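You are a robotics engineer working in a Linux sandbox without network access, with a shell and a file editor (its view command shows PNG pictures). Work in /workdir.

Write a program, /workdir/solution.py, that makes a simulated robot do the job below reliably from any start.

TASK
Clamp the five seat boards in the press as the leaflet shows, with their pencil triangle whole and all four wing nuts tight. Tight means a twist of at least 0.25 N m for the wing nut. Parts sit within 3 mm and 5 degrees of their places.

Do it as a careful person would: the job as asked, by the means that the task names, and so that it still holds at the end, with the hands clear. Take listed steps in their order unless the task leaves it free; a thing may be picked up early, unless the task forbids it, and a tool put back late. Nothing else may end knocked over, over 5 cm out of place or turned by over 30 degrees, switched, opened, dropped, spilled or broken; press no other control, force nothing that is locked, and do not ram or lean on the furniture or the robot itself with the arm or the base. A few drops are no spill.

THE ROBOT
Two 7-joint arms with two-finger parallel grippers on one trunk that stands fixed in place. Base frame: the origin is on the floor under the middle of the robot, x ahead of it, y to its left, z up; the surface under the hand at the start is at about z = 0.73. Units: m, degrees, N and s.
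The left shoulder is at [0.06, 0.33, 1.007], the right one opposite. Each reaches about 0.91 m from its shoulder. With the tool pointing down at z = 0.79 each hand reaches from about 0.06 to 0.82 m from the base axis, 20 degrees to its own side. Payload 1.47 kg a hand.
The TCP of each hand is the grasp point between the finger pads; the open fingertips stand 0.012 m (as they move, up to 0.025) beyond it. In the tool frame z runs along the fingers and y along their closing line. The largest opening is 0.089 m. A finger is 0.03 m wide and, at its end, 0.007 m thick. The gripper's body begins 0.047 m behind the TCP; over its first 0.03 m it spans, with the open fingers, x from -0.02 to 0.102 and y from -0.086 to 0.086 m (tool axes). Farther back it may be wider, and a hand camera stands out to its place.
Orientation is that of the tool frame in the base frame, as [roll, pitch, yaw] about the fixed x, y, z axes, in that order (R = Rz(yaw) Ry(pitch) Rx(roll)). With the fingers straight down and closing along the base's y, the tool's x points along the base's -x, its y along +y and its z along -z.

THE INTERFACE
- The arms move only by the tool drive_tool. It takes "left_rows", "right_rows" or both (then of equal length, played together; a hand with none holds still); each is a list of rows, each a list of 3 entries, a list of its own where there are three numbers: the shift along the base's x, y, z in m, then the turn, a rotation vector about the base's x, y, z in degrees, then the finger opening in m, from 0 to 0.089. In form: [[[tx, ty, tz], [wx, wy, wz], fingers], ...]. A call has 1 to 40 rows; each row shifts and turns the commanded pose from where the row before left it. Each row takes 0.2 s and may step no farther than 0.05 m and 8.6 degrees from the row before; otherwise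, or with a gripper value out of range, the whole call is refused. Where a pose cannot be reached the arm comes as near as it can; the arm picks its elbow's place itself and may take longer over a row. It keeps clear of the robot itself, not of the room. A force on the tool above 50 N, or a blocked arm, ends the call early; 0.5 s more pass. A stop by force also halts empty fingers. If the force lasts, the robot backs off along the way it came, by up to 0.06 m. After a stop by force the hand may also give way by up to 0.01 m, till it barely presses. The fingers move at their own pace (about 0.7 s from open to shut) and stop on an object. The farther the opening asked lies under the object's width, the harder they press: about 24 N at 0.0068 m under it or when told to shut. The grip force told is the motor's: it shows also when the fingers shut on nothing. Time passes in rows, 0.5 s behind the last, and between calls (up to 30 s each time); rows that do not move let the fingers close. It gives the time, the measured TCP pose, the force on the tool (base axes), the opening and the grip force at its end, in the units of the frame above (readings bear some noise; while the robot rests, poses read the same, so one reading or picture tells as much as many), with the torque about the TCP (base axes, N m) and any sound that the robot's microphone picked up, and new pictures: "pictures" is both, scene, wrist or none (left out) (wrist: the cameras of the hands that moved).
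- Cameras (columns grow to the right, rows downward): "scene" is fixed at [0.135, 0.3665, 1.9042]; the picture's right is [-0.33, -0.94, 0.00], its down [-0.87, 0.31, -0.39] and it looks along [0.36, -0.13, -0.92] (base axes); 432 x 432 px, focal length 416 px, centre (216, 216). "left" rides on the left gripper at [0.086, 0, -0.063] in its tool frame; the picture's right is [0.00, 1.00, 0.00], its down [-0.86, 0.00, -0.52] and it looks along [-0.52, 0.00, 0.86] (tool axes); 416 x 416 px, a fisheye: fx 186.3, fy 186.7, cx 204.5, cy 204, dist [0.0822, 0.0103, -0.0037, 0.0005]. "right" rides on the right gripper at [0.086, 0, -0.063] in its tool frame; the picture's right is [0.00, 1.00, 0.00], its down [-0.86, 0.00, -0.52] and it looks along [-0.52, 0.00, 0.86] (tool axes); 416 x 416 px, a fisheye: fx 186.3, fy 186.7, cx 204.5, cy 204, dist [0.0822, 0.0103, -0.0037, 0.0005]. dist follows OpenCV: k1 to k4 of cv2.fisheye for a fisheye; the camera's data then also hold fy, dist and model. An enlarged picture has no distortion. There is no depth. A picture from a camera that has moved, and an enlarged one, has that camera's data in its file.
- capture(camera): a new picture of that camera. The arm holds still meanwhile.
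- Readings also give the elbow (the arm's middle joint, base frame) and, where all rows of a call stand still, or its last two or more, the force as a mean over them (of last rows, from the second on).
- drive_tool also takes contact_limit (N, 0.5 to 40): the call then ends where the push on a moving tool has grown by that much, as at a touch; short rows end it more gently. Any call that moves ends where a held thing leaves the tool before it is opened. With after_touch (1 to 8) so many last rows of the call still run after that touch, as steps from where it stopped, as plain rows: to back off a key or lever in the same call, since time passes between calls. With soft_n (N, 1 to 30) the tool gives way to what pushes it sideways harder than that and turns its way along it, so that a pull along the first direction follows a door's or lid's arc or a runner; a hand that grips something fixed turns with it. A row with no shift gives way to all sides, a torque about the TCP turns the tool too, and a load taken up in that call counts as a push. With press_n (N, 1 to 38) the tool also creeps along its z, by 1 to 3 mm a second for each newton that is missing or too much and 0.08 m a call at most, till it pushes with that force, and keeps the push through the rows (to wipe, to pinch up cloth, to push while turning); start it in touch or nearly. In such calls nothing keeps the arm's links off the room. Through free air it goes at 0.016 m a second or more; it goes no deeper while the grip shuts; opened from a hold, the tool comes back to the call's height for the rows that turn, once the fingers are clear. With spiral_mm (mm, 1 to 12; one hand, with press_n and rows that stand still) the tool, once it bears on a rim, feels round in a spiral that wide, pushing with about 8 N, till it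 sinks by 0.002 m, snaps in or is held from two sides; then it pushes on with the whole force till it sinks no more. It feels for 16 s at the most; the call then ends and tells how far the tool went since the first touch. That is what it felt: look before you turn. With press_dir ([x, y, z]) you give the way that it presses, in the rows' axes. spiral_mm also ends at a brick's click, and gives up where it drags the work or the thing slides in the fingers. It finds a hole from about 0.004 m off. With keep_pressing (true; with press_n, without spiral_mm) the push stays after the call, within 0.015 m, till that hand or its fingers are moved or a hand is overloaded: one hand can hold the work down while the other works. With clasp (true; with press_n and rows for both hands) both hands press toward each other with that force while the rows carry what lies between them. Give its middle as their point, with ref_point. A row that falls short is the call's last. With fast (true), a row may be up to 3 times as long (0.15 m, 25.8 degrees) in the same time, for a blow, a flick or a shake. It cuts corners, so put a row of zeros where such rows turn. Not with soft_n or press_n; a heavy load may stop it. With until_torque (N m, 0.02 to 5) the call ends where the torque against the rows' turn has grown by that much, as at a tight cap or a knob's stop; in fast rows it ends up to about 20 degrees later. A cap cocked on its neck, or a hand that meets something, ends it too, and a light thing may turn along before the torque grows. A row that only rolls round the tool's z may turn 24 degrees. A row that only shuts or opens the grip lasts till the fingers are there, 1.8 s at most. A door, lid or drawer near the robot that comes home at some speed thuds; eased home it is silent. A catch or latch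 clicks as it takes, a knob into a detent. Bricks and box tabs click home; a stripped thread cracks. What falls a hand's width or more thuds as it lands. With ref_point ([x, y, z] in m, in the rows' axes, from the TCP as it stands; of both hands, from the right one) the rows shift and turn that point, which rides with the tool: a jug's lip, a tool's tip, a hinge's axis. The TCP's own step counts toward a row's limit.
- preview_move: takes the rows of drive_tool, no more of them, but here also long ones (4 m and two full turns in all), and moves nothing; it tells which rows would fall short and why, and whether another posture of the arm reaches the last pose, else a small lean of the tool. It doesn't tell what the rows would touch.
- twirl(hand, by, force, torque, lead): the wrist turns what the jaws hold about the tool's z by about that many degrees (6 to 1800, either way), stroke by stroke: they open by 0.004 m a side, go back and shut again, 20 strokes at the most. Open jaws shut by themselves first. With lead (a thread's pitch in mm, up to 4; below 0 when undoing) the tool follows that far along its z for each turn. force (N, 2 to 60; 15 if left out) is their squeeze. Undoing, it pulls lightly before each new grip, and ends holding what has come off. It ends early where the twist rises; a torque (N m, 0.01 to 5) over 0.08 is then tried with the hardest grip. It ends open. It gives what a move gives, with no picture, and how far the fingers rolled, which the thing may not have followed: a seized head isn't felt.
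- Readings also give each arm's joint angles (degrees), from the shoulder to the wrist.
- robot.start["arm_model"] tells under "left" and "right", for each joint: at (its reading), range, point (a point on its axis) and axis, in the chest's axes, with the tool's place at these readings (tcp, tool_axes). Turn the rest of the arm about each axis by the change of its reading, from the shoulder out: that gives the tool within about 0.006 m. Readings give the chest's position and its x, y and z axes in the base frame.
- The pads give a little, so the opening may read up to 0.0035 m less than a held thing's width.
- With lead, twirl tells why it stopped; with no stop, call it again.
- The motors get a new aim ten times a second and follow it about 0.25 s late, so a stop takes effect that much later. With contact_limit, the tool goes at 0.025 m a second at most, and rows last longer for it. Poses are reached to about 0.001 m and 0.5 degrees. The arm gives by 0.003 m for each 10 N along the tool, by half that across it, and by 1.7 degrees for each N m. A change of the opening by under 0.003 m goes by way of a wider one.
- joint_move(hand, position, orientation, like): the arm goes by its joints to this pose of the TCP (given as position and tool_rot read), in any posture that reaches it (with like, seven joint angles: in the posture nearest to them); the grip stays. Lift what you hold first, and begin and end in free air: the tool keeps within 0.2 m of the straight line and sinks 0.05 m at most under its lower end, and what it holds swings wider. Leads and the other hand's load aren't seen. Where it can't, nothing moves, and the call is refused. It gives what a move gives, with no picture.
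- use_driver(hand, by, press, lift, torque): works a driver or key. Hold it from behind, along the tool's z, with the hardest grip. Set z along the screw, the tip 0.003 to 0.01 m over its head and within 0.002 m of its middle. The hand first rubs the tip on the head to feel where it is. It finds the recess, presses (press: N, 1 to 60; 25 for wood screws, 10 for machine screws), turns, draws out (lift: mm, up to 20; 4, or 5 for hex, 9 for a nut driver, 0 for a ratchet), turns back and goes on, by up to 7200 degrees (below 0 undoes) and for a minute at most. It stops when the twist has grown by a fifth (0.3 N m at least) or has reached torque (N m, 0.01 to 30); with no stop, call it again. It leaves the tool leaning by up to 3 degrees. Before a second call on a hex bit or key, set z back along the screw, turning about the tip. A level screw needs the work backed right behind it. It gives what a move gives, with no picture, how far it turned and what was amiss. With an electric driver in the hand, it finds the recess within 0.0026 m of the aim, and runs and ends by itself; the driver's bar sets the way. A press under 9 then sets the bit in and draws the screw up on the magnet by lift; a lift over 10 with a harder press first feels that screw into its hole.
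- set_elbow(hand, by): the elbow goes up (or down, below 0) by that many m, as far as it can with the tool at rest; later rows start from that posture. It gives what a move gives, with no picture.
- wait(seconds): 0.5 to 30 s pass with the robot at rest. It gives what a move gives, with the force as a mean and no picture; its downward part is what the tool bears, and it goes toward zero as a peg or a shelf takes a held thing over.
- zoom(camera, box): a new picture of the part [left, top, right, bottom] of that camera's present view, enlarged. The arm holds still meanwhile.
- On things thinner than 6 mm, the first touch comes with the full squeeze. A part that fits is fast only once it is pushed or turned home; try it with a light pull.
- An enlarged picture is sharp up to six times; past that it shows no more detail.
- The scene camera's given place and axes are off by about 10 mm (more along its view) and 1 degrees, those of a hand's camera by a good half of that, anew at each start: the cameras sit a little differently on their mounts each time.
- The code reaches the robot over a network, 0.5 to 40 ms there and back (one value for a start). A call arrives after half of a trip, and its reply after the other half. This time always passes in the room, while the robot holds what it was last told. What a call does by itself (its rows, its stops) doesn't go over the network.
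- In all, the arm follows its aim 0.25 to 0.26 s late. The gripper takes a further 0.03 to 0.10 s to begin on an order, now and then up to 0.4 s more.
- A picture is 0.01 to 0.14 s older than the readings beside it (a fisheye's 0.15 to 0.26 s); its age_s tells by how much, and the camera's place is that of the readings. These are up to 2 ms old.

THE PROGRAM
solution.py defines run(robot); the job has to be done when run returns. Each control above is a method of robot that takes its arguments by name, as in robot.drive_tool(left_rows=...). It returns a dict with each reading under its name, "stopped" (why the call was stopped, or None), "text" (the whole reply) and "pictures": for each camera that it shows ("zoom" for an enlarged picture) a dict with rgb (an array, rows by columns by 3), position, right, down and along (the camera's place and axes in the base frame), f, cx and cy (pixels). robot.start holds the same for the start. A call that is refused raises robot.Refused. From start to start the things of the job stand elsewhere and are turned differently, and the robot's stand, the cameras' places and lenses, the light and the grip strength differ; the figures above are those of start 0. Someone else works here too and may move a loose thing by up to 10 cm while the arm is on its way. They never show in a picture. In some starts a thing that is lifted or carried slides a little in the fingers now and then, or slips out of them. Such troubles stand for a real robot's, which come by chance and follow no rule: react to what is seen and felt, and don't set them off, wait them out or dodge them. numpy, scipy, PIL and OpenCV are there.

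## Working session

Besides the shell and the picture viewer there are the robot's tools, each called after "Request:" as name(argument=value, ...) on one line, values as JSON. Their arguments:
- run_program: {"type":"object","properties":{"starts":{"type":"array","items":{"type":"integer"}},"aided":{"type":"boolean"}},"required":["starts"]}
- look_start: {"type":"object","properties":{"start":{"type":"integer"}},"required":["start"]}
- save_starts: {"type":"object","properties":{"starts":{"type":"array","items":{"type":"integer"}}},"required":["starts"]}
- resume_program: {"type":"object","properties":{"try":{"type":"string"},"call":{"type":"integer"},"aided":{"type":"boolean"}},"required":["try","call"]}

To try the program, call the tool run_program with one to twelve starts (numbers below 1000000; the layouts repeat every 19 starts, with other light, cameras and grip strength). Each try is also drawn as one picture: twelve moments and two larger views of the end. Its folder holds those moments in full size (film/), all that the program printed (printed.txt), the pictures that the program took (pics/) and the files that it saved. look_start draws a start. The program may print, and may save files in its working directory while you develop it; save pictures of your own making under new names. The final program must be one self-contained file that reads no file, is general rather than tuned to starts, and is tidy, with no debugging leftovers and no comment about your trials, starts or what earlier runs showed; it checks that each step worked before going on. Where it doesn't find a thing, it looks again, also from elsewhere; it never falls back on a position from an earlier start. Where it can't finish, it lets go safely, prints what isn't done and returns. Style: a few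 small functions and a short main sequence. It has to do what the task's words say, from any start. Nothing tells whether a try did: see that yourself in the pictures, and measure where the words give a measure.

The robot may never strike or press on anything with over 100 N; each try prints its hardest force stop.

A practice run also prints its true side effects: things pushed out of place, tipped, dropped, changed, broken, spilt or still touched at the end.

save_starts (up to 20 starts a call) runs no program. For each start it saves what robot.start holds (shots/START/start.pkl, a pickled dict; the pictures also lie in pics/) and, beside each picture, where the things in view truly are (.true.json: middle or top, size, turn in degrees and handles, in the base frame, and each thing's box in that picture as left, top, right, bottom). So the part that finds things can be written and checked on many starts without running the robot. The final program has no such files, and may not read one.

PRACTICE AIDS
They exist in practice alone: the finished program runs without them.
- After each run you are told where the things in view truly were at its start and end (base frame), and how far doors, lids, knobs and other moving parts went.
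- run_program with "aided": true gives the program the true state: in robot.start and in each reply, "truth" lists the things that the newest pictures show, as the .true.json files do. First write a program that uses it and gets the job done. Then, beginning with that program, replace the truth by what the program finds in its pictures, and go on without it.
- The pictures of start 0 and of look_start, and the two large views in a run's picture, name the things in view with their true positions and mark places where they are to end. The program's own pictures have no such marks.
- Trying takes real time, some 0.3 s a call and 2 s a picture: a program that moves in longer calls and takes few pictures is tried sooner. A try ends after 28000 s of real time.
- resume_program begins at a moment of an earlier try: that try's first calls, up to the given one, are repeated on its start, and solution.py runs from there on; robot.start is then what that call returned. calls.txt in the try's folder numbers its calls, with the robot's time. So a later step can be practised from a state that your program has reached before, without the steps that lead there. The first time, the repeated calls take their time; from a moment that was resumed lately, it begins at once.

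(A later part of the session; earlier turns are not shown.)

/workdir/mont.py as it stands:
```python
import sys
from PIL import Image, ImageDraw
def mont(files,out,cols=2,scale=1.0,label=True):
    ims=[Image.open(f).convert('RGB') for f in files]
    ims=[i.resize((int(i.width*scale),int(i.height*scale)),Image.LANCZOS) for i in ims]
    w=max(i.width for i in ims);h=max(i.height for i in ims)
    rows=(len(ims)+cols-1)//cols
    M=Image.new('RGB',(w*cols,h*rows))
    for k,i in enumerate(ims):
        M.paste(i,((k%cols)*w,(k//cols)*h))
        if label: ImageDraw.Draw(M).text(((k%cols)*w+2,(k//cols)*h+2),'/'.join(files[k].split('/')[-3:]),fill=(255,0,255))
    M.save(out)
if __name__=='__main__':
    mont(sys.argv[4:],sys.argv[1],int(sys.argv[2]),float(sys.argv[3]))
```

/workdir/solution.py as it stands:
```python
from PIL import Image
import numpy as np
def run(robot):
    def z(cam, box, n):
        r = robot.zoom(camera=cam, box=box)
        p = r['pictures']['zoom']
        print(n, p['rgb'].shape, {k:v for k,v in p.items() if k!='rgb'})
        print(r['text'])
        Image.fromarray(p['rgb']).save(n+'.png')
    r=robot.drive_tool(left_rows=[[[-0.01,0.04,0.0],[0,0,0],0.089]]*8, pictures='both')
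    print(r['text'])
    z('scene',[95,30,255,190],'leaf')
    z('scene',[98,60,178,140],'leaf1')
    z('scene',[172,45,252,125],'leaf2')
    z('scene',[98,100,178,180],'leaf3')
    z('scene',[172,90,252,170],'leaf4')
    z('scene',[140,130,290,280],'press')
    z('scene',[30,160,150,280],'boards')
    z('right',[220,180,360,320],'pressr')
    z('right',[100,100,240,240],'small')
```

View /workdir/m.png

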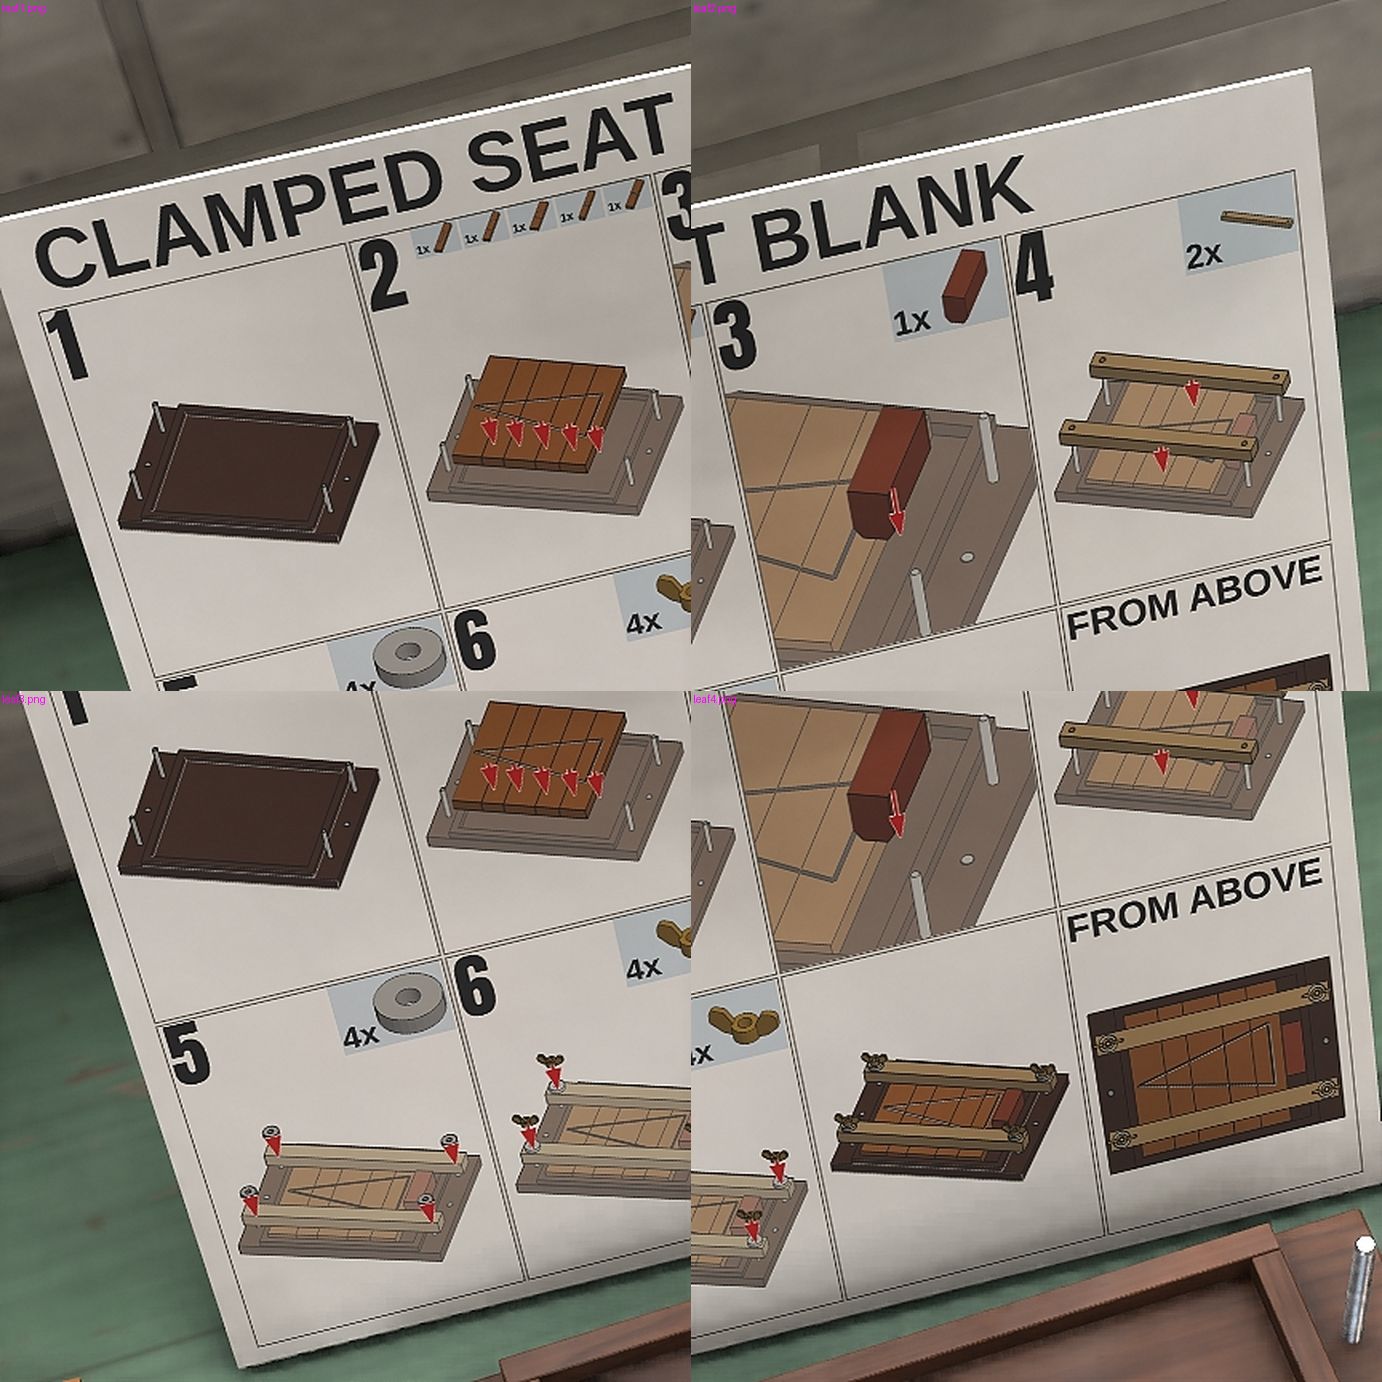

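View /workdir/m2.png

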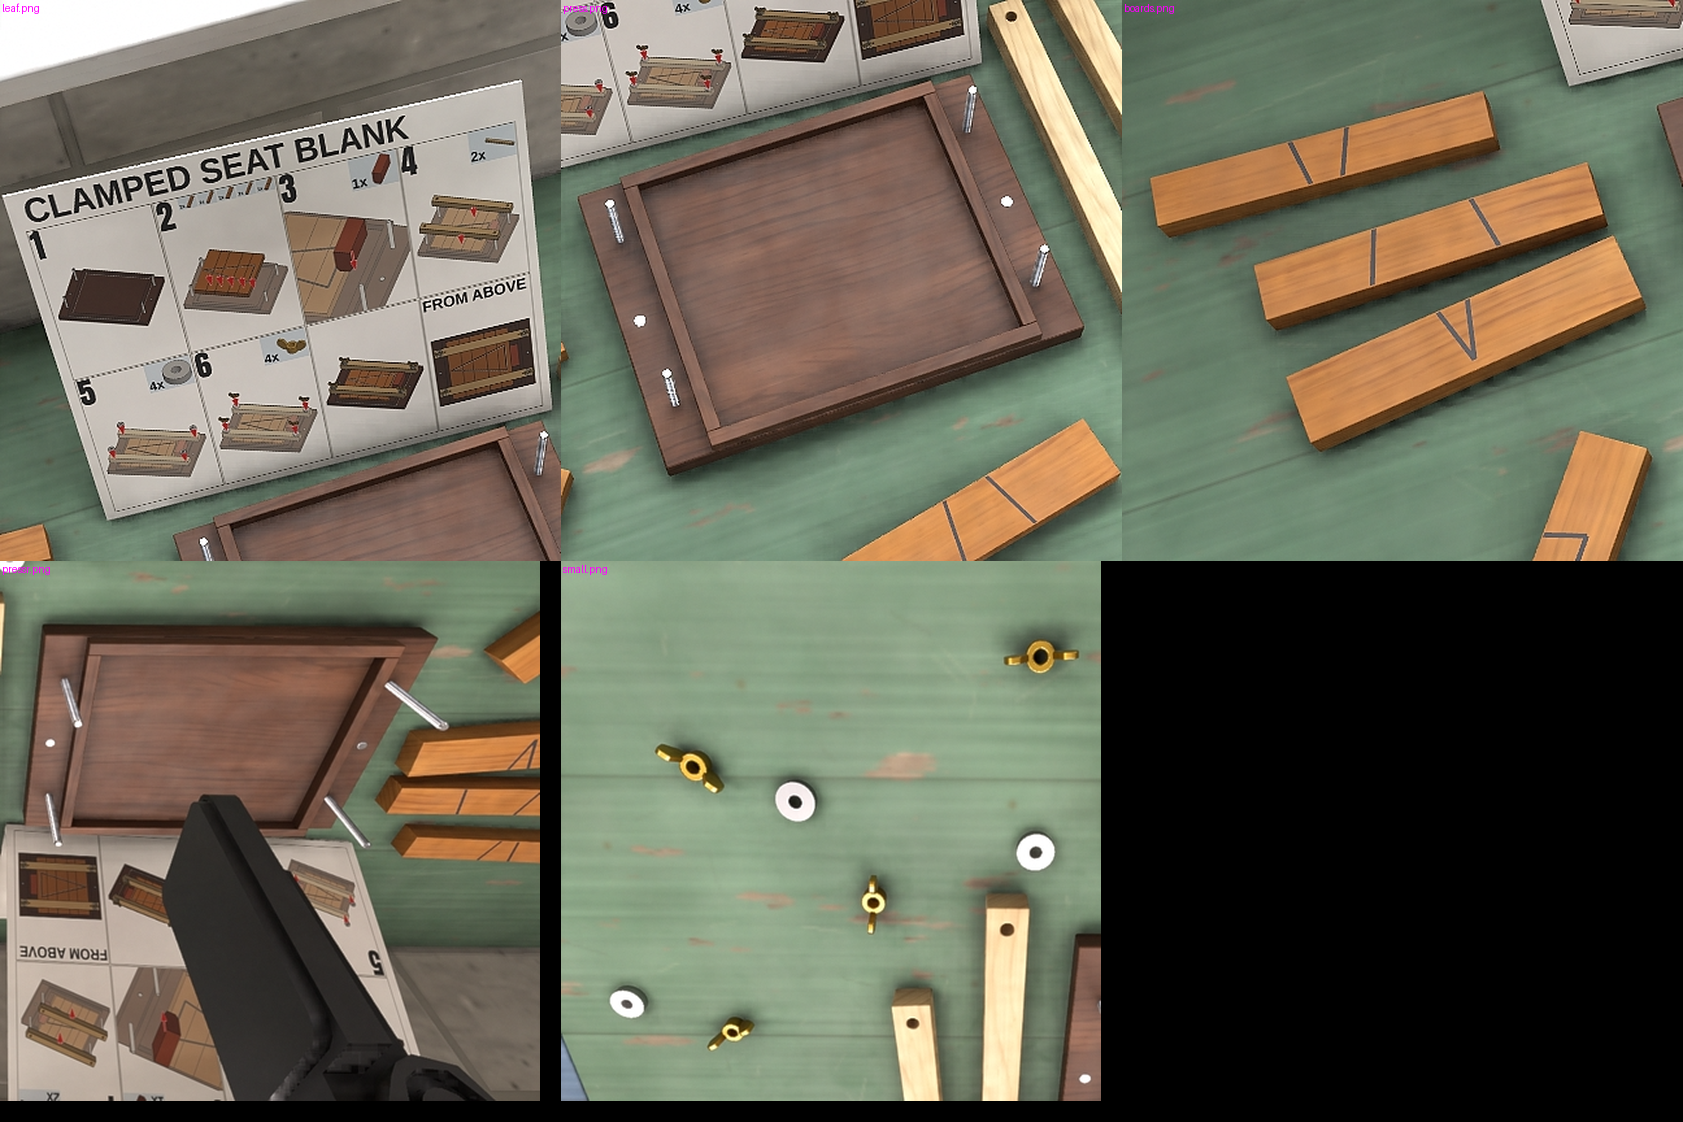

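```bash
cd /workdir; python mont.py m.png 4 1.0 $(for i in 1 2 3 4 5 6 7 8 9 10 11 12; do echo shots/$i/pics/000_scene.png; done); python mont.py m2.png 4 1.0 $(for i in 13 14 15 16 17 18; do echo shots/$i/pics/000_scene.png; done) runs/002_start0/film/11_3s.png
python - <<'E'
import json,pickle
for s in range(19):
    d=pickle.load(open(f'shots/{s}/start.pkl','rb'))
    print('== ',s,d['left_position'],d['left_tool_rot'],d['right_position'],d['right_tool_rot'],d['chest position'],d['pictures']['scene']['position'],d['pictures']['scene']['f'])
    T={}
    for c in ['scene','left','right']:
        for t in json.load(open(f'shots/{s}/pics/000_{c}.true.json'))['things']:
            T[(t['name'],tuple(t['centre']))]=t
    by={}
    for (n,c),t in T.items():
        by.setdefault(n,[]).append(f"({c[0]:.2f},{c[1]:.2f},{t['yaw']:.0f}"+(f",w{t['size'][0]*1000:.0f}" if n=='seat board' else '')+(f",T{t['tilt']}" if t['tilt'] else '')+")")
    for n,v in by.items(): print('  ',n[:12],' '.join(v))
    print('   ',{(t['name'],tuple(t['size']),t['foot_top_z'][0]) for t in T.values() if t['name'] in('wedge block','clamping bar')}) 
E
```

```text
==  0 [0.4366, 0.3074, 1.0397] [180.0, 0.0, 180.0] [0.3874, -0.057, 1.0921] [180.0, 0.0, 180.0] [0.0001, -0.0001, 1.0069] [0.135  0.3665 1.9042] 416.2
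   seat board (0.65,0.53,6,w48) (0.81,0.59,-3,w36) (0.40,0.16,-169,w52) (0.73,0.54,180,w40) (0.47,0.52,-125,w44)
   wedge block (0.91,-0.22,23)
   clamping bar (0.66,-0.03,0) (0.74,-0.09,3)
   thick washer (0.76,-0.16,165) (0.45,-0.01,-164) (0.42,-0.17,-110) (0.58,-0.33,-67)
   wing nut (0.33,-0.02,95) (0.61,-0.25,-63) (0.49,-0.13,174) (0.40,-0.24,53)
    {('wedge block', (0.03, 0.08, 0.046), 0.73), ('clamping bar', (0.338, 0.03, 0.026), 0.73)}
==  1 [0.4151, 0.2047, 1.0313] [-180.0, 0.0, 180.0] [0.3614, -0.1511, 1.1005] [180.0, 0.0, 180.0] [0.0, 0.0, 1.0071] [ 0.3034 -0.6939  1.4132] 427.8
   seat board (0.67,0.45,-1,w48) (0.80,0.50,-173,w36) (0.39,0.45,-35,w52) (0.73,0.47,180,w40) (0.57,0.51,-7,w44)
   wedge block (0.73,-0.25,18)
   clamping bar (0.62,-0.08,5) (0.66,-0.15,2)
   thick washer (0.36,0.07,41) (0.53,-0.26,-33) (0.55,-0.33,-12) (0.88,-0.12,-41)
   wing nut (0.62,-0.38,-176) (0.62,-0.22,-135) (0.32,-0.11,-34) (0.84,-0.31,-25)
    {('wedge block', (0.03, 0.08, 0.046), 0.73), ('clamping bar', (0.338, 0.03, 0.026), 0.73)}
==  2 [0.4241, 0.1852, 1.0045] [180.0, 0.0, 180.0] [0.425, -0.1833, 1.0809] [-180.0, 0.0, 180.0] [0.0, -0.0001, 1.007] [ 0.2234 -0.479   1.7241] 368.7
   seat board (0.66,0.41,-3,w48) (0.89,0.41,29,w36) (0.43,0.10,24,w52) (0.74,0.39,-179,w40) (0.49,0.34,10,w44)
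   wedge block (0.69,-0.38,-89)
   clamping bar (0.65,-0.20,-3) (0.82,-0.28,-8)
   thick washer (0.55,-0.37,-96) (0.42,-0.16,124) (0.49,-0.25,-4) (0.36,-0.27,72)
   wing nut (0.77,-0.44,-110) (0.33,-0.33,176) (0.53,-0.44,-152) (0.60,-0.44,-16)
    {('wedge block', (0.03, 0.08, 0.046), 0.73), ('clamping bar', (0.338, 0.03, 0.026), 0.73)}
==  3 [0.4339, 0.1614, 1.0705] [-180.0, 0.0, -180.0] [0.4192, -0.196, 1.0513] [-180.0, 0.1, 179.9] [-0.0001, -0.0002, 1.0069] [0.3285 0.3395 1.8128] 410.1
   seat board (0.66,0.44,1,w48) (0.89,0.44,-40,w36) (0.45,0.27,169,w52) (0.73,0.41,-177,w40) (0.57,0.45,-10,w44)
   wedge block (0.59,-0.27,176)
   clamping bar (0.40,-0.13,-2) (0.70,-0.19,0)
   thick washer (0.64,-0.32,143) (0.69,-0.24,115) (0.34,-0.19,-167) (0.82,-0.31,27)
   wing nut (0.77,-0.37,-119) (0.34,-0.30,105) (0.57,-0.40,-74) (0.53,-0.26,54)
    {('wedge block', (0.03, 0.08, 0.046), 0.73), ('clamping bar', (0.338, 0.03, 0.026), 0.73)}
==  4 [0.3979, 0.2362, 1.0572] [-180.0, 0.0, 180.0] [0.4511, -0.667, 1.0752] [-180.0, 0.0, 180.0] [0.0, -0.0001, 1.0069] [ 0.1813 -0.285   1.9701] 444.9
   seat board (0.66,0.41,0,w48) (0.84,0.40,-168,w36) (0.45,0.34,37,w52) (0.74,0.39,-180,w40) (0.58,0.37,2,w44)
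   wedge block (0.73,-0.47,59)
   clamping bar (0.65,-0.19,1) (0.66,-0.25,0)
   thick washer (0.60,-0.34,70) (0.44,-0.03,-37) (0.41,-0.10,-172) (0.73,-0.35,135)
   wing nut (0.33,-0.09,-6) (0.91,-0.29,9) (0.65,-0.33,44) (0.37,-0.38,67)
    {('wedge block', (0.03, 0.08, 0.046), 0.73), ('clamping bar', (0.338, 0.03, 0.026), 0.73)}
==  5 [0.386, 0.255, 1.1104] [180.0, 0.0, 180.0] [0.4416, -0.1386, 1.0223] [-180.0, 0.0, 180.0] [0.0, 0.0003, 1.007] [ 0.2559 -0.2732  2.1698] 585.0
   seat board (0.62,0.49,173,w48) (0.86,0.52,-47,w36) (0.52,0.48,3,w52) (0.71,0.48,-173,w40) (0.43,0.34,170,w44)
   wedge block (0.89,-0.22,34)
   clamping bar (0.72,-0.09,4) (0.66,-0.15,0)
   thick washer (0.32,-0.10,-138) (0.76,-0.23,-168) (0.38,-0.23,143) (0.47,-0.08,97)
   wing nut (0.43,0.15,-39) (0.48,-0.35,178) (0.69,-0.24,-34) (0.57,-0.22,168)
    {('wedge block', (0.03, 0.08, 0.046), 0.73), ('clamping bar', (0.338, 0.03, 0.026), 0.73)}
==  6 [0.3935, 0.2435, 1.0761] [180.0, 0.1, 180.0] [0.4999, -0.1039, 1.0371] [-180.0, 0.0, 180.0] [0.0001, -0.0, 1.0069] [ 0.2979 -0.1132  1.9067] 391.8
   seat board (0.66,0.53,4,w48) (0.83,0.54,176,w36) (0.34,0.47,159,w52) (0.75,0.55,180,w40) (0.57,0.54,-5,w44)
   wedge block (0.80,-0.30,-163)
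   clamping bar (0.62,-0.03,-7) (0.70,-0.11,2)
   thick washer (0.69,-0.34,-55) (0.44,-0.12,-76) (0.75,-0.20,8) (0.84,-0.06,178)
   wing nut (0.68,-0.20,-148) (0.39,0.09,-86) (0.72,-0.26,-78) (0.61,-0.22,-64)
    {('wedge block', (0.03, 0.08, 0.046), 0.73), ('clamping bar', (0.338, 0.03, 0.026), 0.73)}
==  7 [0.4329, 0.1638, 1.0039] [-180.0, 0.0, 180.0] [0.4329, -0.1633, 1.0072] [180.0, 0.0, 180.0] [-0.0001, -0.0, 1.0072] [ 0.1877 -0.308   2.213 ] 448.0
   seat board (0.61,0.50,-142,w48) (0.81,0.48,-176,w36) (0.46,0.33,-178,w52) (0.91,0.51,14,w40) (0.74,0.54,-178,w44)
   wedge block (0.92,-0.18,-61)
   clamping bar (0.65,-0.07,-4) (0.66,-0.15,1)
   thick washer (0.40,0.04,134) (0.39,-0.24,81) (0.56,-0.28,-101) (0.47,0.00,69)
   wing nut (0.71,-0.26,72) (0.46,-0.15,65) (0.66,-0.32,110) (0.55,-0.40,-166)
    {('wedge block', (0.03, 0.08, 0.046), 0.73), ('clamping bar', (0.338, 0.03, 0.026), 0.73)}
==  8 [0.3883, 0.2518, 1.0568] [180.0, 0.1, -180.0] [0.3844, -0.0745, 1.0759] [180.0, 0.0, -180.0] [-0.0001, 0.0001, 1.0071] [0.3936 0.0506 1.9214] 368.3
   seat board (0.73,0.51,3,w48) (0.92,0.45,-95,w36) (0.55,0.51,-8,w52) (0.66,0.52,-172,w40) (0.39,0.41,-141,w44)
   wedge block (0.80,-0.37,-87)
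   clamping bar (0.63,-0.07,-1) (0.69,-0.17,-4)
   thick washer (0.51,-0.24,56) (0.41,-0.06,-122) (0.42,-0.28,-126) (0.91,-0.16,13)
   wing nut (0.52,0.08,42) (0.77,-0.23,172) (0.69,-0.26,-140) (0.56,-0.38,-75)
    {('wedge block', (0.03, 0.08, 0.046), 0.73), ('clamping bar', (0.338, 0.03, 0.026), 0.73)}
==  9 [0.4538, 0.0908, 1.0234] [-180.0, 0.0, 180.0] [0.371, -0.2766, 1.0918] [-180.0, 0.0, 180.0] [-0.0, 0.0, 1.0069] [0.2787 0.0186 1.8815] 397.1
   seat board (0.66,0.30,3,w48) (0.84,0.33,-161,w36) (0.45,0.35,-35,w52) (0.72,0.33,-180,w40) (0.59,0.32,0,w44)
   wedge block (0.87,-0.36,-149)
   clamping bar (0.66,-0.22,-1) (0.70,-0.29,-1)
   thick washer (0.60,-0.36,-76) (0.58,-0.43,-35) (0.46,-0.12,149) (0.36,-0.24,-68)
   wing nut (0.78,-0.47,42) (0.42,-0.51,-34) (0.56,-0.50,-98) (0.50,-0.34,47)
    {('wedge block', (0.03, 0.08, 0.046), 0.73), ('clamping bar', (0.338, 0.03, 0.026), 0.73)}
==  10 [0.4437, 0.1323, 1.0246] [180.0, 0.0, 180.0] [0.3967, -0.238, 1.0495] [-180.0, 0.0, -180.0] [-0.0001, -0.0002, 1.0069] [0.2966 0.2613 1.8989] 356.7
   seat board (0.66,0.41,-2,w48) (0.83,0.45,-166,w36) (0.40,0.47,-28,w52) (0.73,0.43,-180,w40) (0.55,0.40,-5,w44)
   wedge block (0.71,-0.39,62)
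   clamping bar (0.66,-0.15,2) (0.65,-0.20,0)
   thick washer (0.44,-0.26,9) (0.49,-0.29,34) (0.59,-0.36,144) (0.48,-0.39,146)
   wing nut (0.54,-0.41,93) (0.35,-0.02,105) (0.78,-0.29,55) (0.61,-0.42,123)
    {('wedge block', (0.03, 0.08, 0.046), 0.73), ('clamping bar', (0.338, 0.03, 0.026), 0.73)}
==  11 [0.4276, 0.1771, 1.0732] [180.0, 0.0, -180.0] [0.4212, -0.1918, 1.0467] [180.0, 0.1, 179.9] [0.0, -0.0002, 1.0069] [0.1435 0.3814 2.2101] 443.8
   seat board (0.66,0.40,1,w48) (0.84,0.41,168,w36) (0.40,0.27,10,w52) (0.74,0.36,180,w40) (0.53,0.37,-2,w44)
   wedge block (0.60,-0.37,8)
   clamping bar (0.71,-0.20,-1) (0.66,-0.25,0)
   thick washer (0.38,-0.05,-141) (0.52,-0.32,78) (0.39,-0.23,-125) (0.77,-0.30,138)
   wing nut (0.42,-0.48,77) (0.33,-0.18,132) (0.69,-0.45,-130) (0.90,-0.28,-40)
    {('wedge block', (0.03, 0.08, 0.046), 0.73), ('clamping bar', (0.338, 0.03, 0.026), 0.73)}
==  12 [0.3748, 0.2716, 1.0671] [180.0, 0.0, 180.0] [0.4501, -0.1063, 1.0077] [-180.0, 0.0, -180.0] [0.0001, 0.0, 1.007] [ 0.0732 -0.1385  2.2353] 574.5
   seat board (0.67,0.48,0,w48) (0.87,0.56,131,w36) (0.43,0.47,11,w52) (0.73,0.47,180,w40) (0.58,0.50,-1,w44)
   wedge block (0.58,-0.36,8)
   clamping bar (0.46,0.15,-85) (0.67,-0.13,1)
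   thick washer (0.42,-0.39,16) (0.65,-0.27,161) (0.50,-0.27,-50) (0.79,-0.07,56)
   wing nut (0.31,-0.00,41) (0.73,-0.34,143) (0.45,-0.15,-174) (0.45,-0.06,-150)
    {('wedge block', (0.03, 0.08, 0.046), 0.73), ('clamping bar', (0.338, 0.03, 0.026), 0.73)}
==  13 [0.4899, 0.2502, 1.0077] [180.0, 0.0, -180.0] [0.3736, -0.1171, 1.0839] [-180.0, 0.0, 180.0] [-0.0, -0.0001, 1.0071] [0.1669 0.2954 2.1967] 502.6
   seat board (0.66,0.52,-1,w48) (0.89,0.51,128,w36) (0.42,0.30,-48,w52) (0.73,0.52,-177,w40) (0.58,0.48,-4,w44)
   wedge block (0.41,-0.36,-53)
   clamping bar (0.66,-0.09,1) (0.66,-0.15,0)
   thick washer (0.42,-0.24,136) (0.57,-0.30,-132) (0.45,0.04,-11) (0.75,-0.24,-49)
   wing nut (0.55,-0.22,163) (0.86,-0.11,-84) (0.44,-0.12,86) (0.66,-0.25,-61)
    {('wedge block', (0.03, 0.08, 0.046), 0.73), ('clamping bar', (0.338, 0.03, 0.026), 0.73)}
==  14 [0.4282, 0.1757, 1.0335] [180.0, 0.0, -180.0] [0.37, -0.1279, 1.1111] [180.0, 0.0, 180.0] [-0.0, 0.0, 1.007] [ 0.0978 -0.7003  1.4257] 479.6
   seat board (0.66,0.48,2,w48) (0.90,0.49,-123,w36) (0.32,0.43,-37,w52) (0.73,0.47,180,w40) (0.54,0.48,30,w44)
   wedge block (0.66,-0.42,81)
   clamping bar (0.59,-0.08,6) (0.41,-0.17,180)
   thick washer (0.77,-0.35,-91) (0.86,-0.12,-43) (0.48,0.04,-162) (0.77,-0.28,-42)
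   wing nut (0.40,-0.33,-122) (0.64,-0.20,25) (0.80,-0.13,-166) (0.52,-0.24,167)
    {('wedge block', (0.03, 0.08, 0.046), 0.73), ('clamping bar', (0.338, 0.03, 0.026), 0.73)}
==  15 [0.3851, 0.2563, 1.0758] [-180.0, 0.1, -180.0] [0.4467, -0.1211, 1.058] [-180.0, 0.0, -180.0] [0.0001, -0.0002, 1.0069] [0.3483 0.306  1.8898] 419.3
   seat board (0.45,0.48,-147,w48) (0.82,0.50,-170,w36) (0.40,0.23,-169,w52) (0.73,0.46,-171,w40) (0.60,0.47,10,w44)
   wedge block (0.90,-0.13,47)
   clamping bar (0.67,-0.09,-2) (0.66,-0.15,0)
   thick washer (0.32,-0.05,-71) (0.64,-0.34,56) (0.81,-0.32,-175) (0.72,-0.23,7)
   wing nut (0.42,0.03,123) (0.74,-0.35,-165) (0.56,-0.21,-118) (0.32,-0.15,125)
    {('wedge block', (0.03, 0.08, 0.046), 0.73), ('clamping bar', (0.338, 0.03, 0.026), 0.73)}
==  16 [0.3744, 0.1148, 1.1056] [-180.0, 0.0, -180.0] [0.4333, -0.1625, 1.0632] [-180.0, 0.1, 179.9] [0.0002, -0.0002, 1.007] [0.2083 0.1205 1.8917] 408.4
   seat board (0.66,0.41,-4,w48) (0.92,0.44,-13,w36) (0.40,0.24,-101,w52) (0.77,0.43,166,w40) (0.53,0.43,12,w44)
   wedge block (0.92,-0.28,135)
   clamping bar (0.67,-0.19,1) (0.64,-0.25,-1)
   thick washer (0.48,-0.08,-158) (0.83,-0.42,-112) (0.41,-0.01,67) (0.33,-0.18,-156)
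   wing nut (0.41,-0.12,108) (0.69,-0.35,106) (0.48,-0.38,-148) (0.58,-0.31,57)
    {('wedge block', (0.03, 0.08, 0.046), 0.73), ('clamping bar', (0.338, 0.03, 0.026), 0.73)}
==  17 [0.4394, 0.1454, 1.0336] [-180.0, 0.0, 180.0] [0.3494, -0.6068, 1.0977] [180.0, 0.0, -180.0] [-0.0, 0.0, 1.0069] [0.1607 0.121  2.2697] 549.1
   seat board (0.66,0.39,-2,w48) (0.84,0.39,-169,w36) (0.40,0.18,-17,w52) (0.75,0.35,-180,w40) (0.57,0.41,-13,w44)
   wedge block (0.39,-0.30,57)
   clamping bar (0.66,-0.18,0) (0.77,-0.47,5)
   thick washer (0.55,-0.48,100) (0.64,-0.27,-132) (0.71,-0.31,147) (0.71,-0.23,-81)
   wing nut (0.45,-0.02,105) (0.75,-0.38,-8) (0.46,-0.22,102) (0.55,-0.37,-6)
    {('wedge block', (0.03, 0.08, 0.046), 0.73), ('clamping bar', (0.338, 0.03, 0.026), 0.73)}
==  18 [0.372, 0.1218, 1.0806] [180.0, 0.0, 180.0] [0.3687, -0.132, 1.1111] [-180.0, 0.0, 180.0] [-0.0001, -0.0001, 1.007] [ 0.228  -0.3088  1.9223] 386.9
   seat board (0.65,0.43,1,w48) (0.87,0.46,-29,w36) (0.34,0.39,120,w52) (0.73,0.38,175,w40) (0.54,0.38,-3,w44)
   wedge block (0.78,-0.47,-62)
   clamping bar (0.64,-0.16,-1) (0.64,-0.37,94)
   thick washer (0.73,-0.33,73) (0.40,-0.28,60) (0.71,-0.26,-34) (0.58,-0.28,131)
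   wing nut (0.34,-0.19,3) (0.40,-0.17,80) (0.91,-0.35,-148) (0.74,-0.21,173)
    {('wedge block', (0.03, 0.08, 0.046), 0.73), ('clamping bar', (0.338, 0.03, 0.026), 0.73)}
```

View /workdir/m.png

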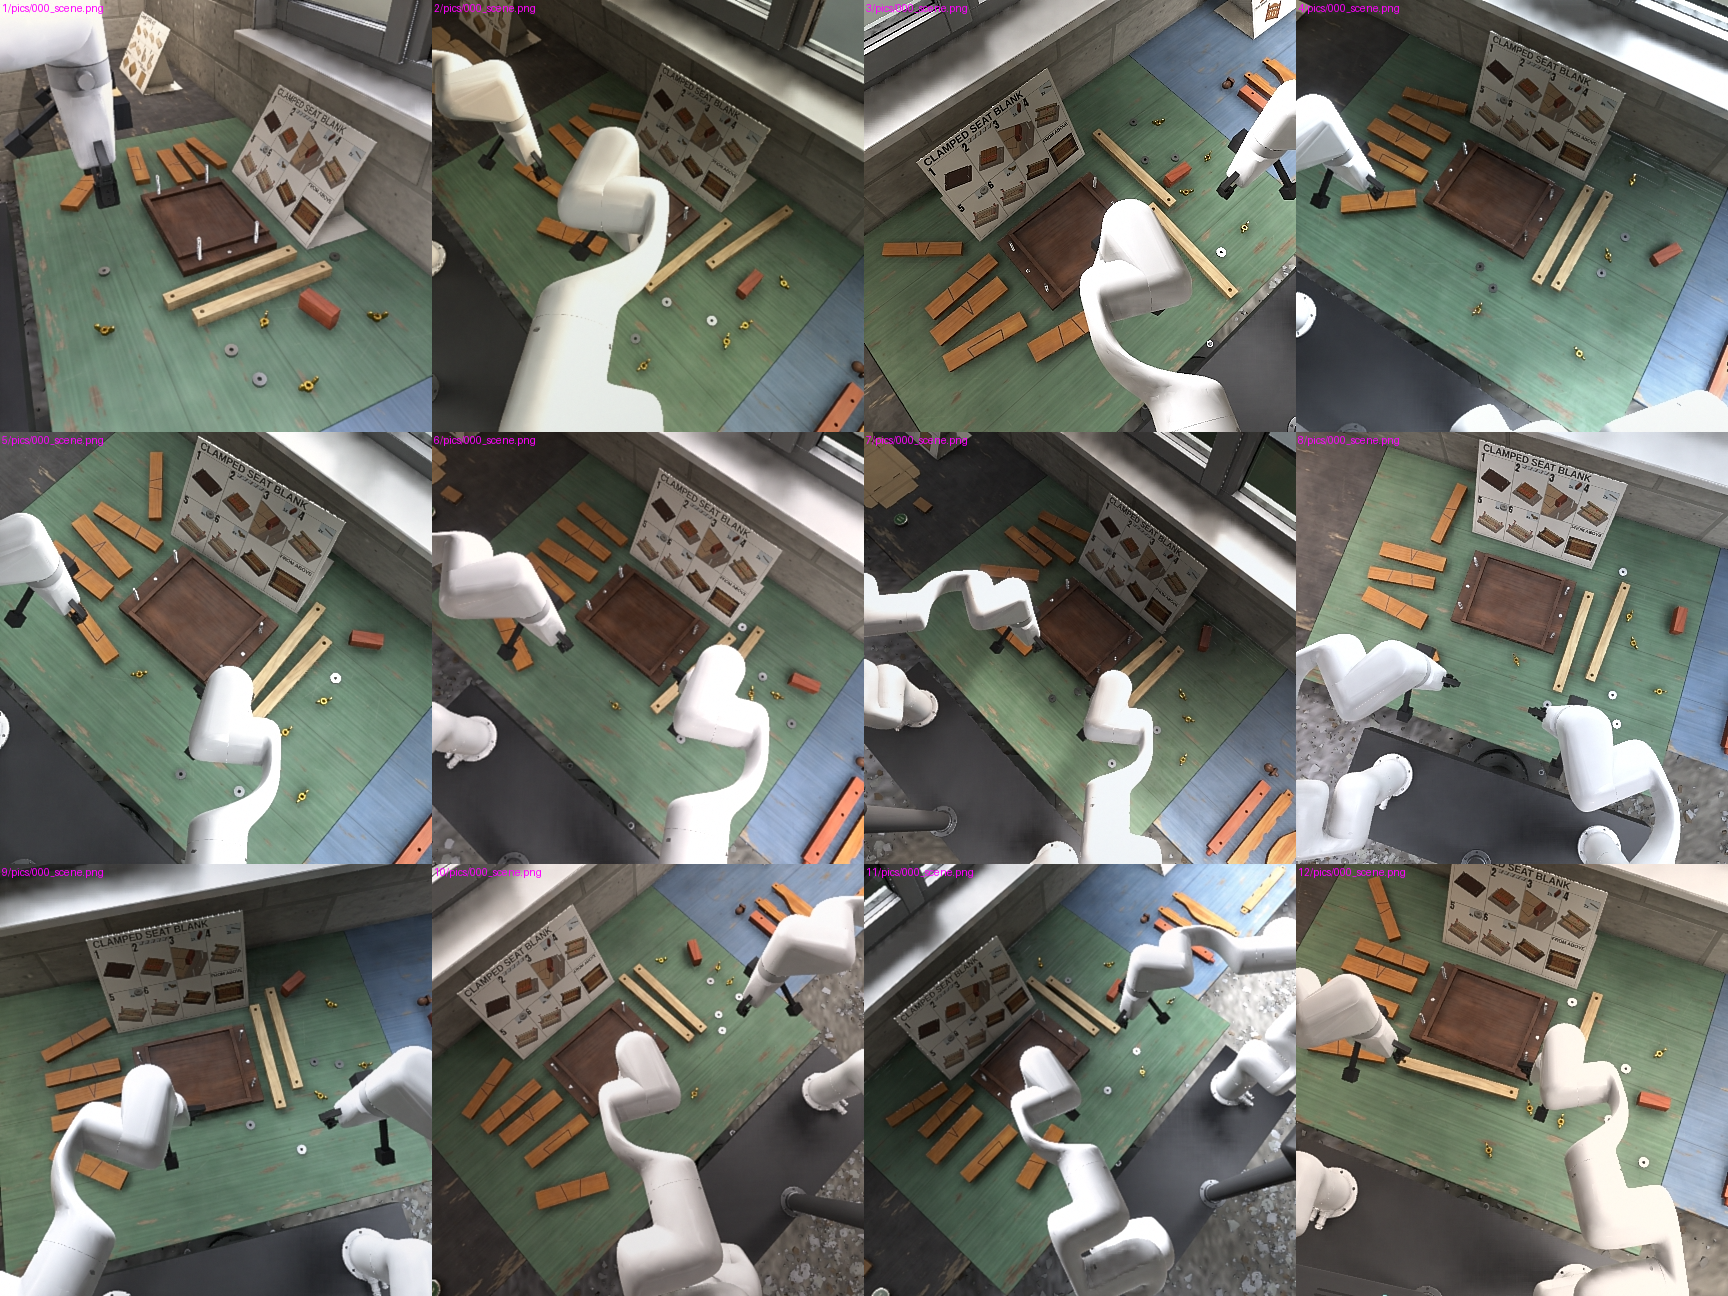

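View /workdir/m2.png

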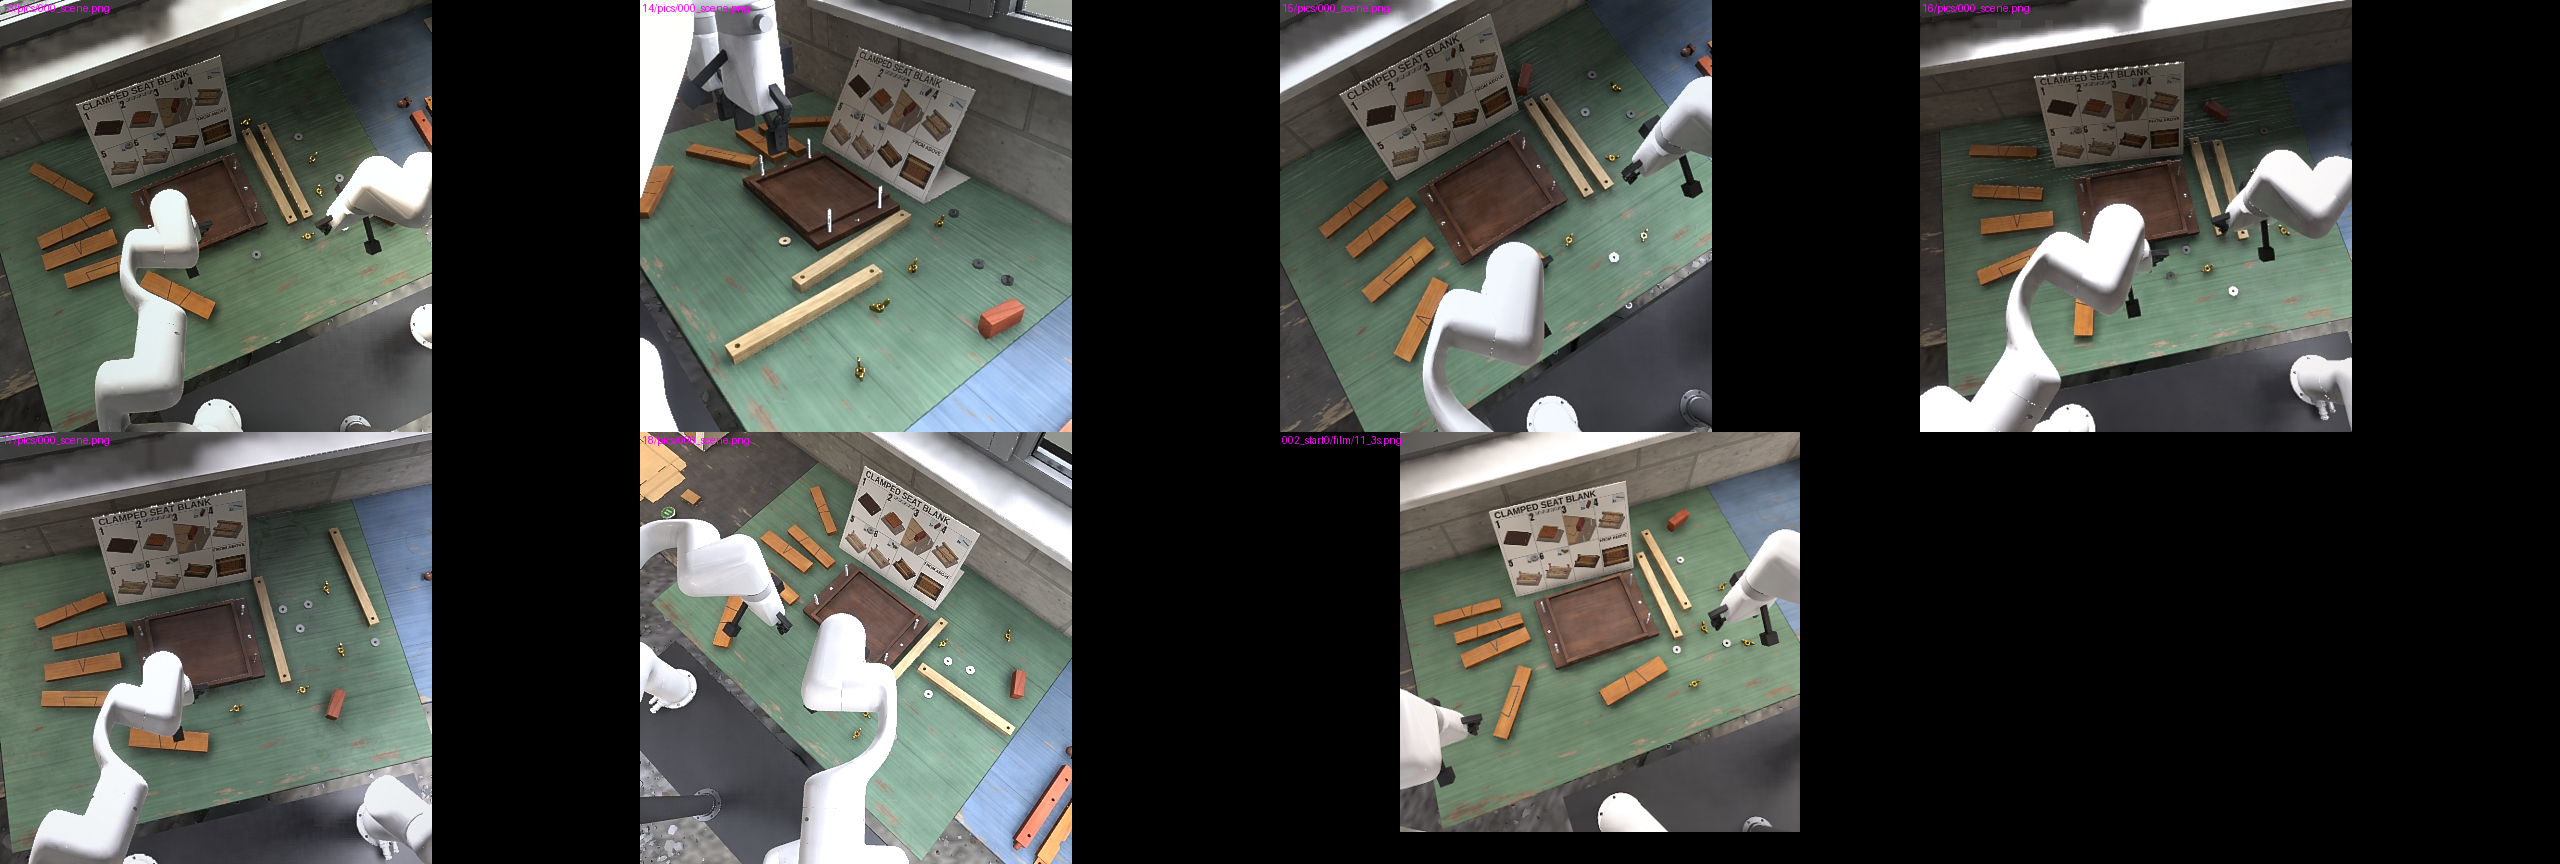

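View /workdir/runs/002_start0/film.png

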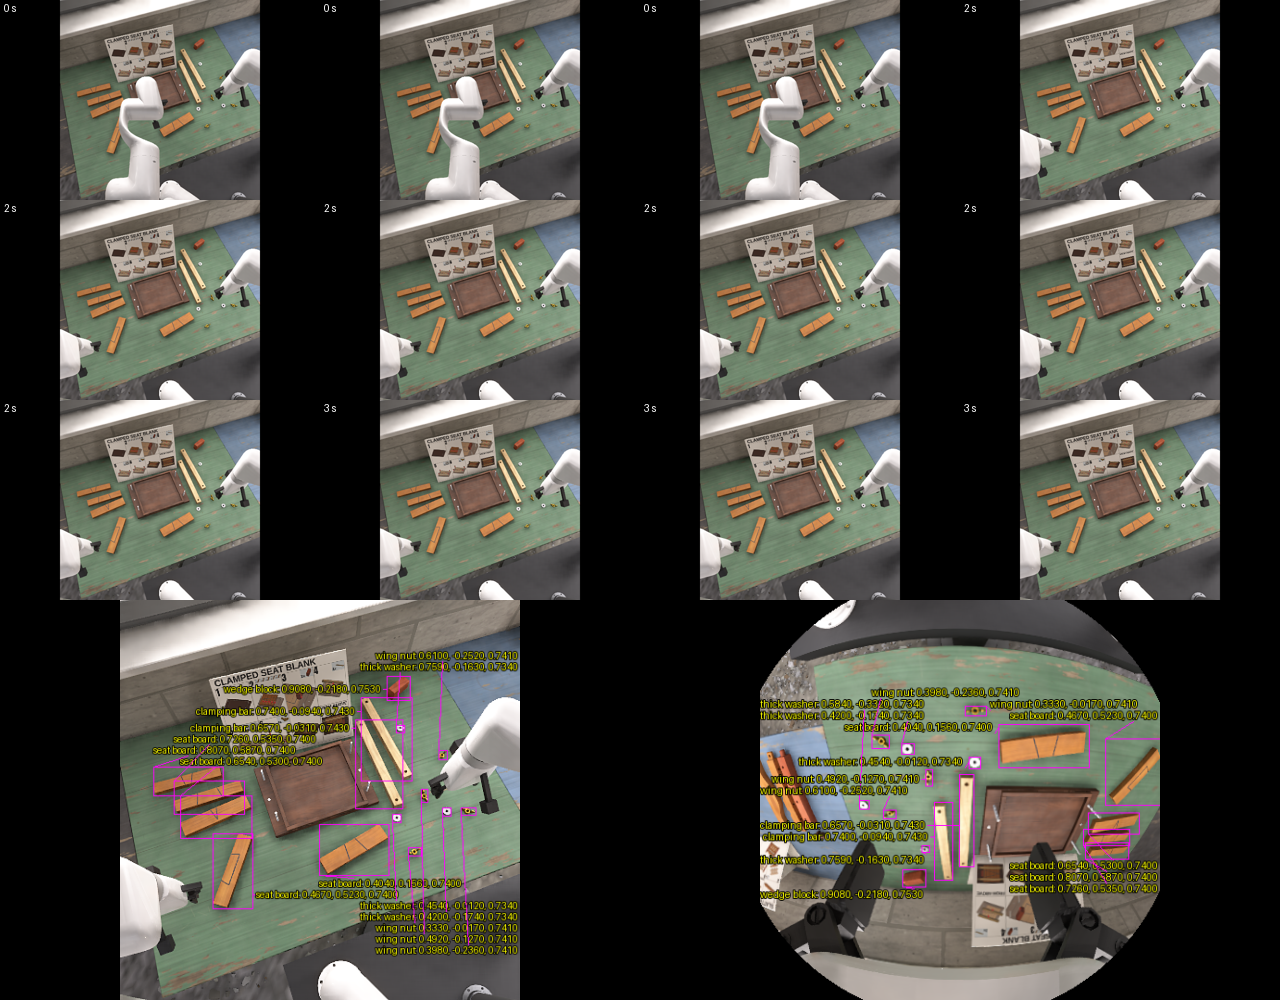

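```bash
mkdir -p /workdir/src; cd /workdir; cat > src/x0.py <<'E'
import numpy as np, pickle, time, os
from scipy.spatial.transform import Rotation as Rot
from PIL import Image
def pose(r,h): return np.array(r[h+'_position']), Rot.from_euler('xyz', r[h+'_tool_rot'], degrees=True)
def down(az, tilt=0):
    return Rot.from_euler('z',az,degrees=True)*Rot.from_euler('x',180,degrees=True)
class B:
    def __init__(s,robot): s.robot=robot; s.r=robot.start; s.log=[]
    def go(s,h,p,turn=0,w=0.089,step=0.04,**kw):
        p0,R0=pose(s.r,h)
        d=np.array(p)-p0
        n=int(max(1,np.ceil(np.linalg.norm(d)/step),np.ceil(abs(turn)/8)))
        rows=[[list(d/n),[0,0,turn/n],w]]*n
        s.r=s.robot.drive_tool(**{h+'_rows':rows},**kw)
        p1,R1=pose(s.r,h)
        print(h,'go',p,turn,'err',np.round((p1-p)*1000,1),s.r[h+'_tool_rot'],s.r[h+'_joint angles'],s.r['stopped'],s.r['clock'])
    def still(s,h,n=2):
        s.r=s.robot.drive_tool(**{h+'_rows':[[[0,0,0],[0,0,0],0.089]]*n})
        print('  still',s.r[h+'_position'],s.r[h+'_tool_rot'],s.r[h+'_ft_force'])
    def pic(s,h,box=None):
        t=time.time()
        r=s.robot.capture(camera=h) if box is None else s.robot.zoom(camera=h,box=box)
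        p=r['pictures'][h if box is None else 'zoom']
        s.log.append((h,box,p,{k:v for k,v in s.r.items() if k.startswith(h)}))
        print('  pic',len(s.log)-1,round(time.time()-t,2),list(r.keys()), r['text'][:100])
def run(robot):
    print(os.getcwd(), os.path.exists('/workdir/mont.py'))
    b=B(robot)
    b.go('right',[0.35,-0.4,1.05]); print(b.r['text'])
    b.go('left',[0.62,0.2,1.0]); b.still('left'); b.still('left'); b.still('left',5)
    b.pic('left'); b.pic('left',[104,60,304,260])
    print(robot.preview_move(left_rows=[[[0,0,0],[0,0,90],0.089]])) 
    print(robot.preview_move(left_rows=[[[0,0,0],[0,0,-90],0.089]])['text']) 
    print(robot.preview_move(left_rows=[[[0.05,0,-0.03],[0,0,0],0.089]]*5)['text']) 
    b.go('left',[0.62,0.2,1.0],90); print(b.r['text']); b.still('left'); b.pic('left'); b.pic('left',[104,60,304,260])
    b.go('left',[0.6,0.2,1.0],90); b.still('left'); b.pic('left'); b.pic('left',[104,60,304,260])
    b.go('left',[0.6,0.2,1.0],90); b.still('left'); b.pic('left'); b.pic('left',[104,60,304,260])
    b.go('left',[0.6,0.2,0.87],0); b.still('left'); b.pic('left'); b.pic('left',[104,60,304,260])
    for i in range(3):
        p,_=pose(b.r,'left'); b.go('left',p+[0.0005,0,0]); 
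    b.go('left',[0.6,0.2,0.87],-180); b.still('left'); b.pic('left'); b.pic('left',[104,60,304,260])
    pickle.dump(b.log,open('log.pkl','wb'))
E
cp src/x0.py solution.py
```

```text
(no output)
```

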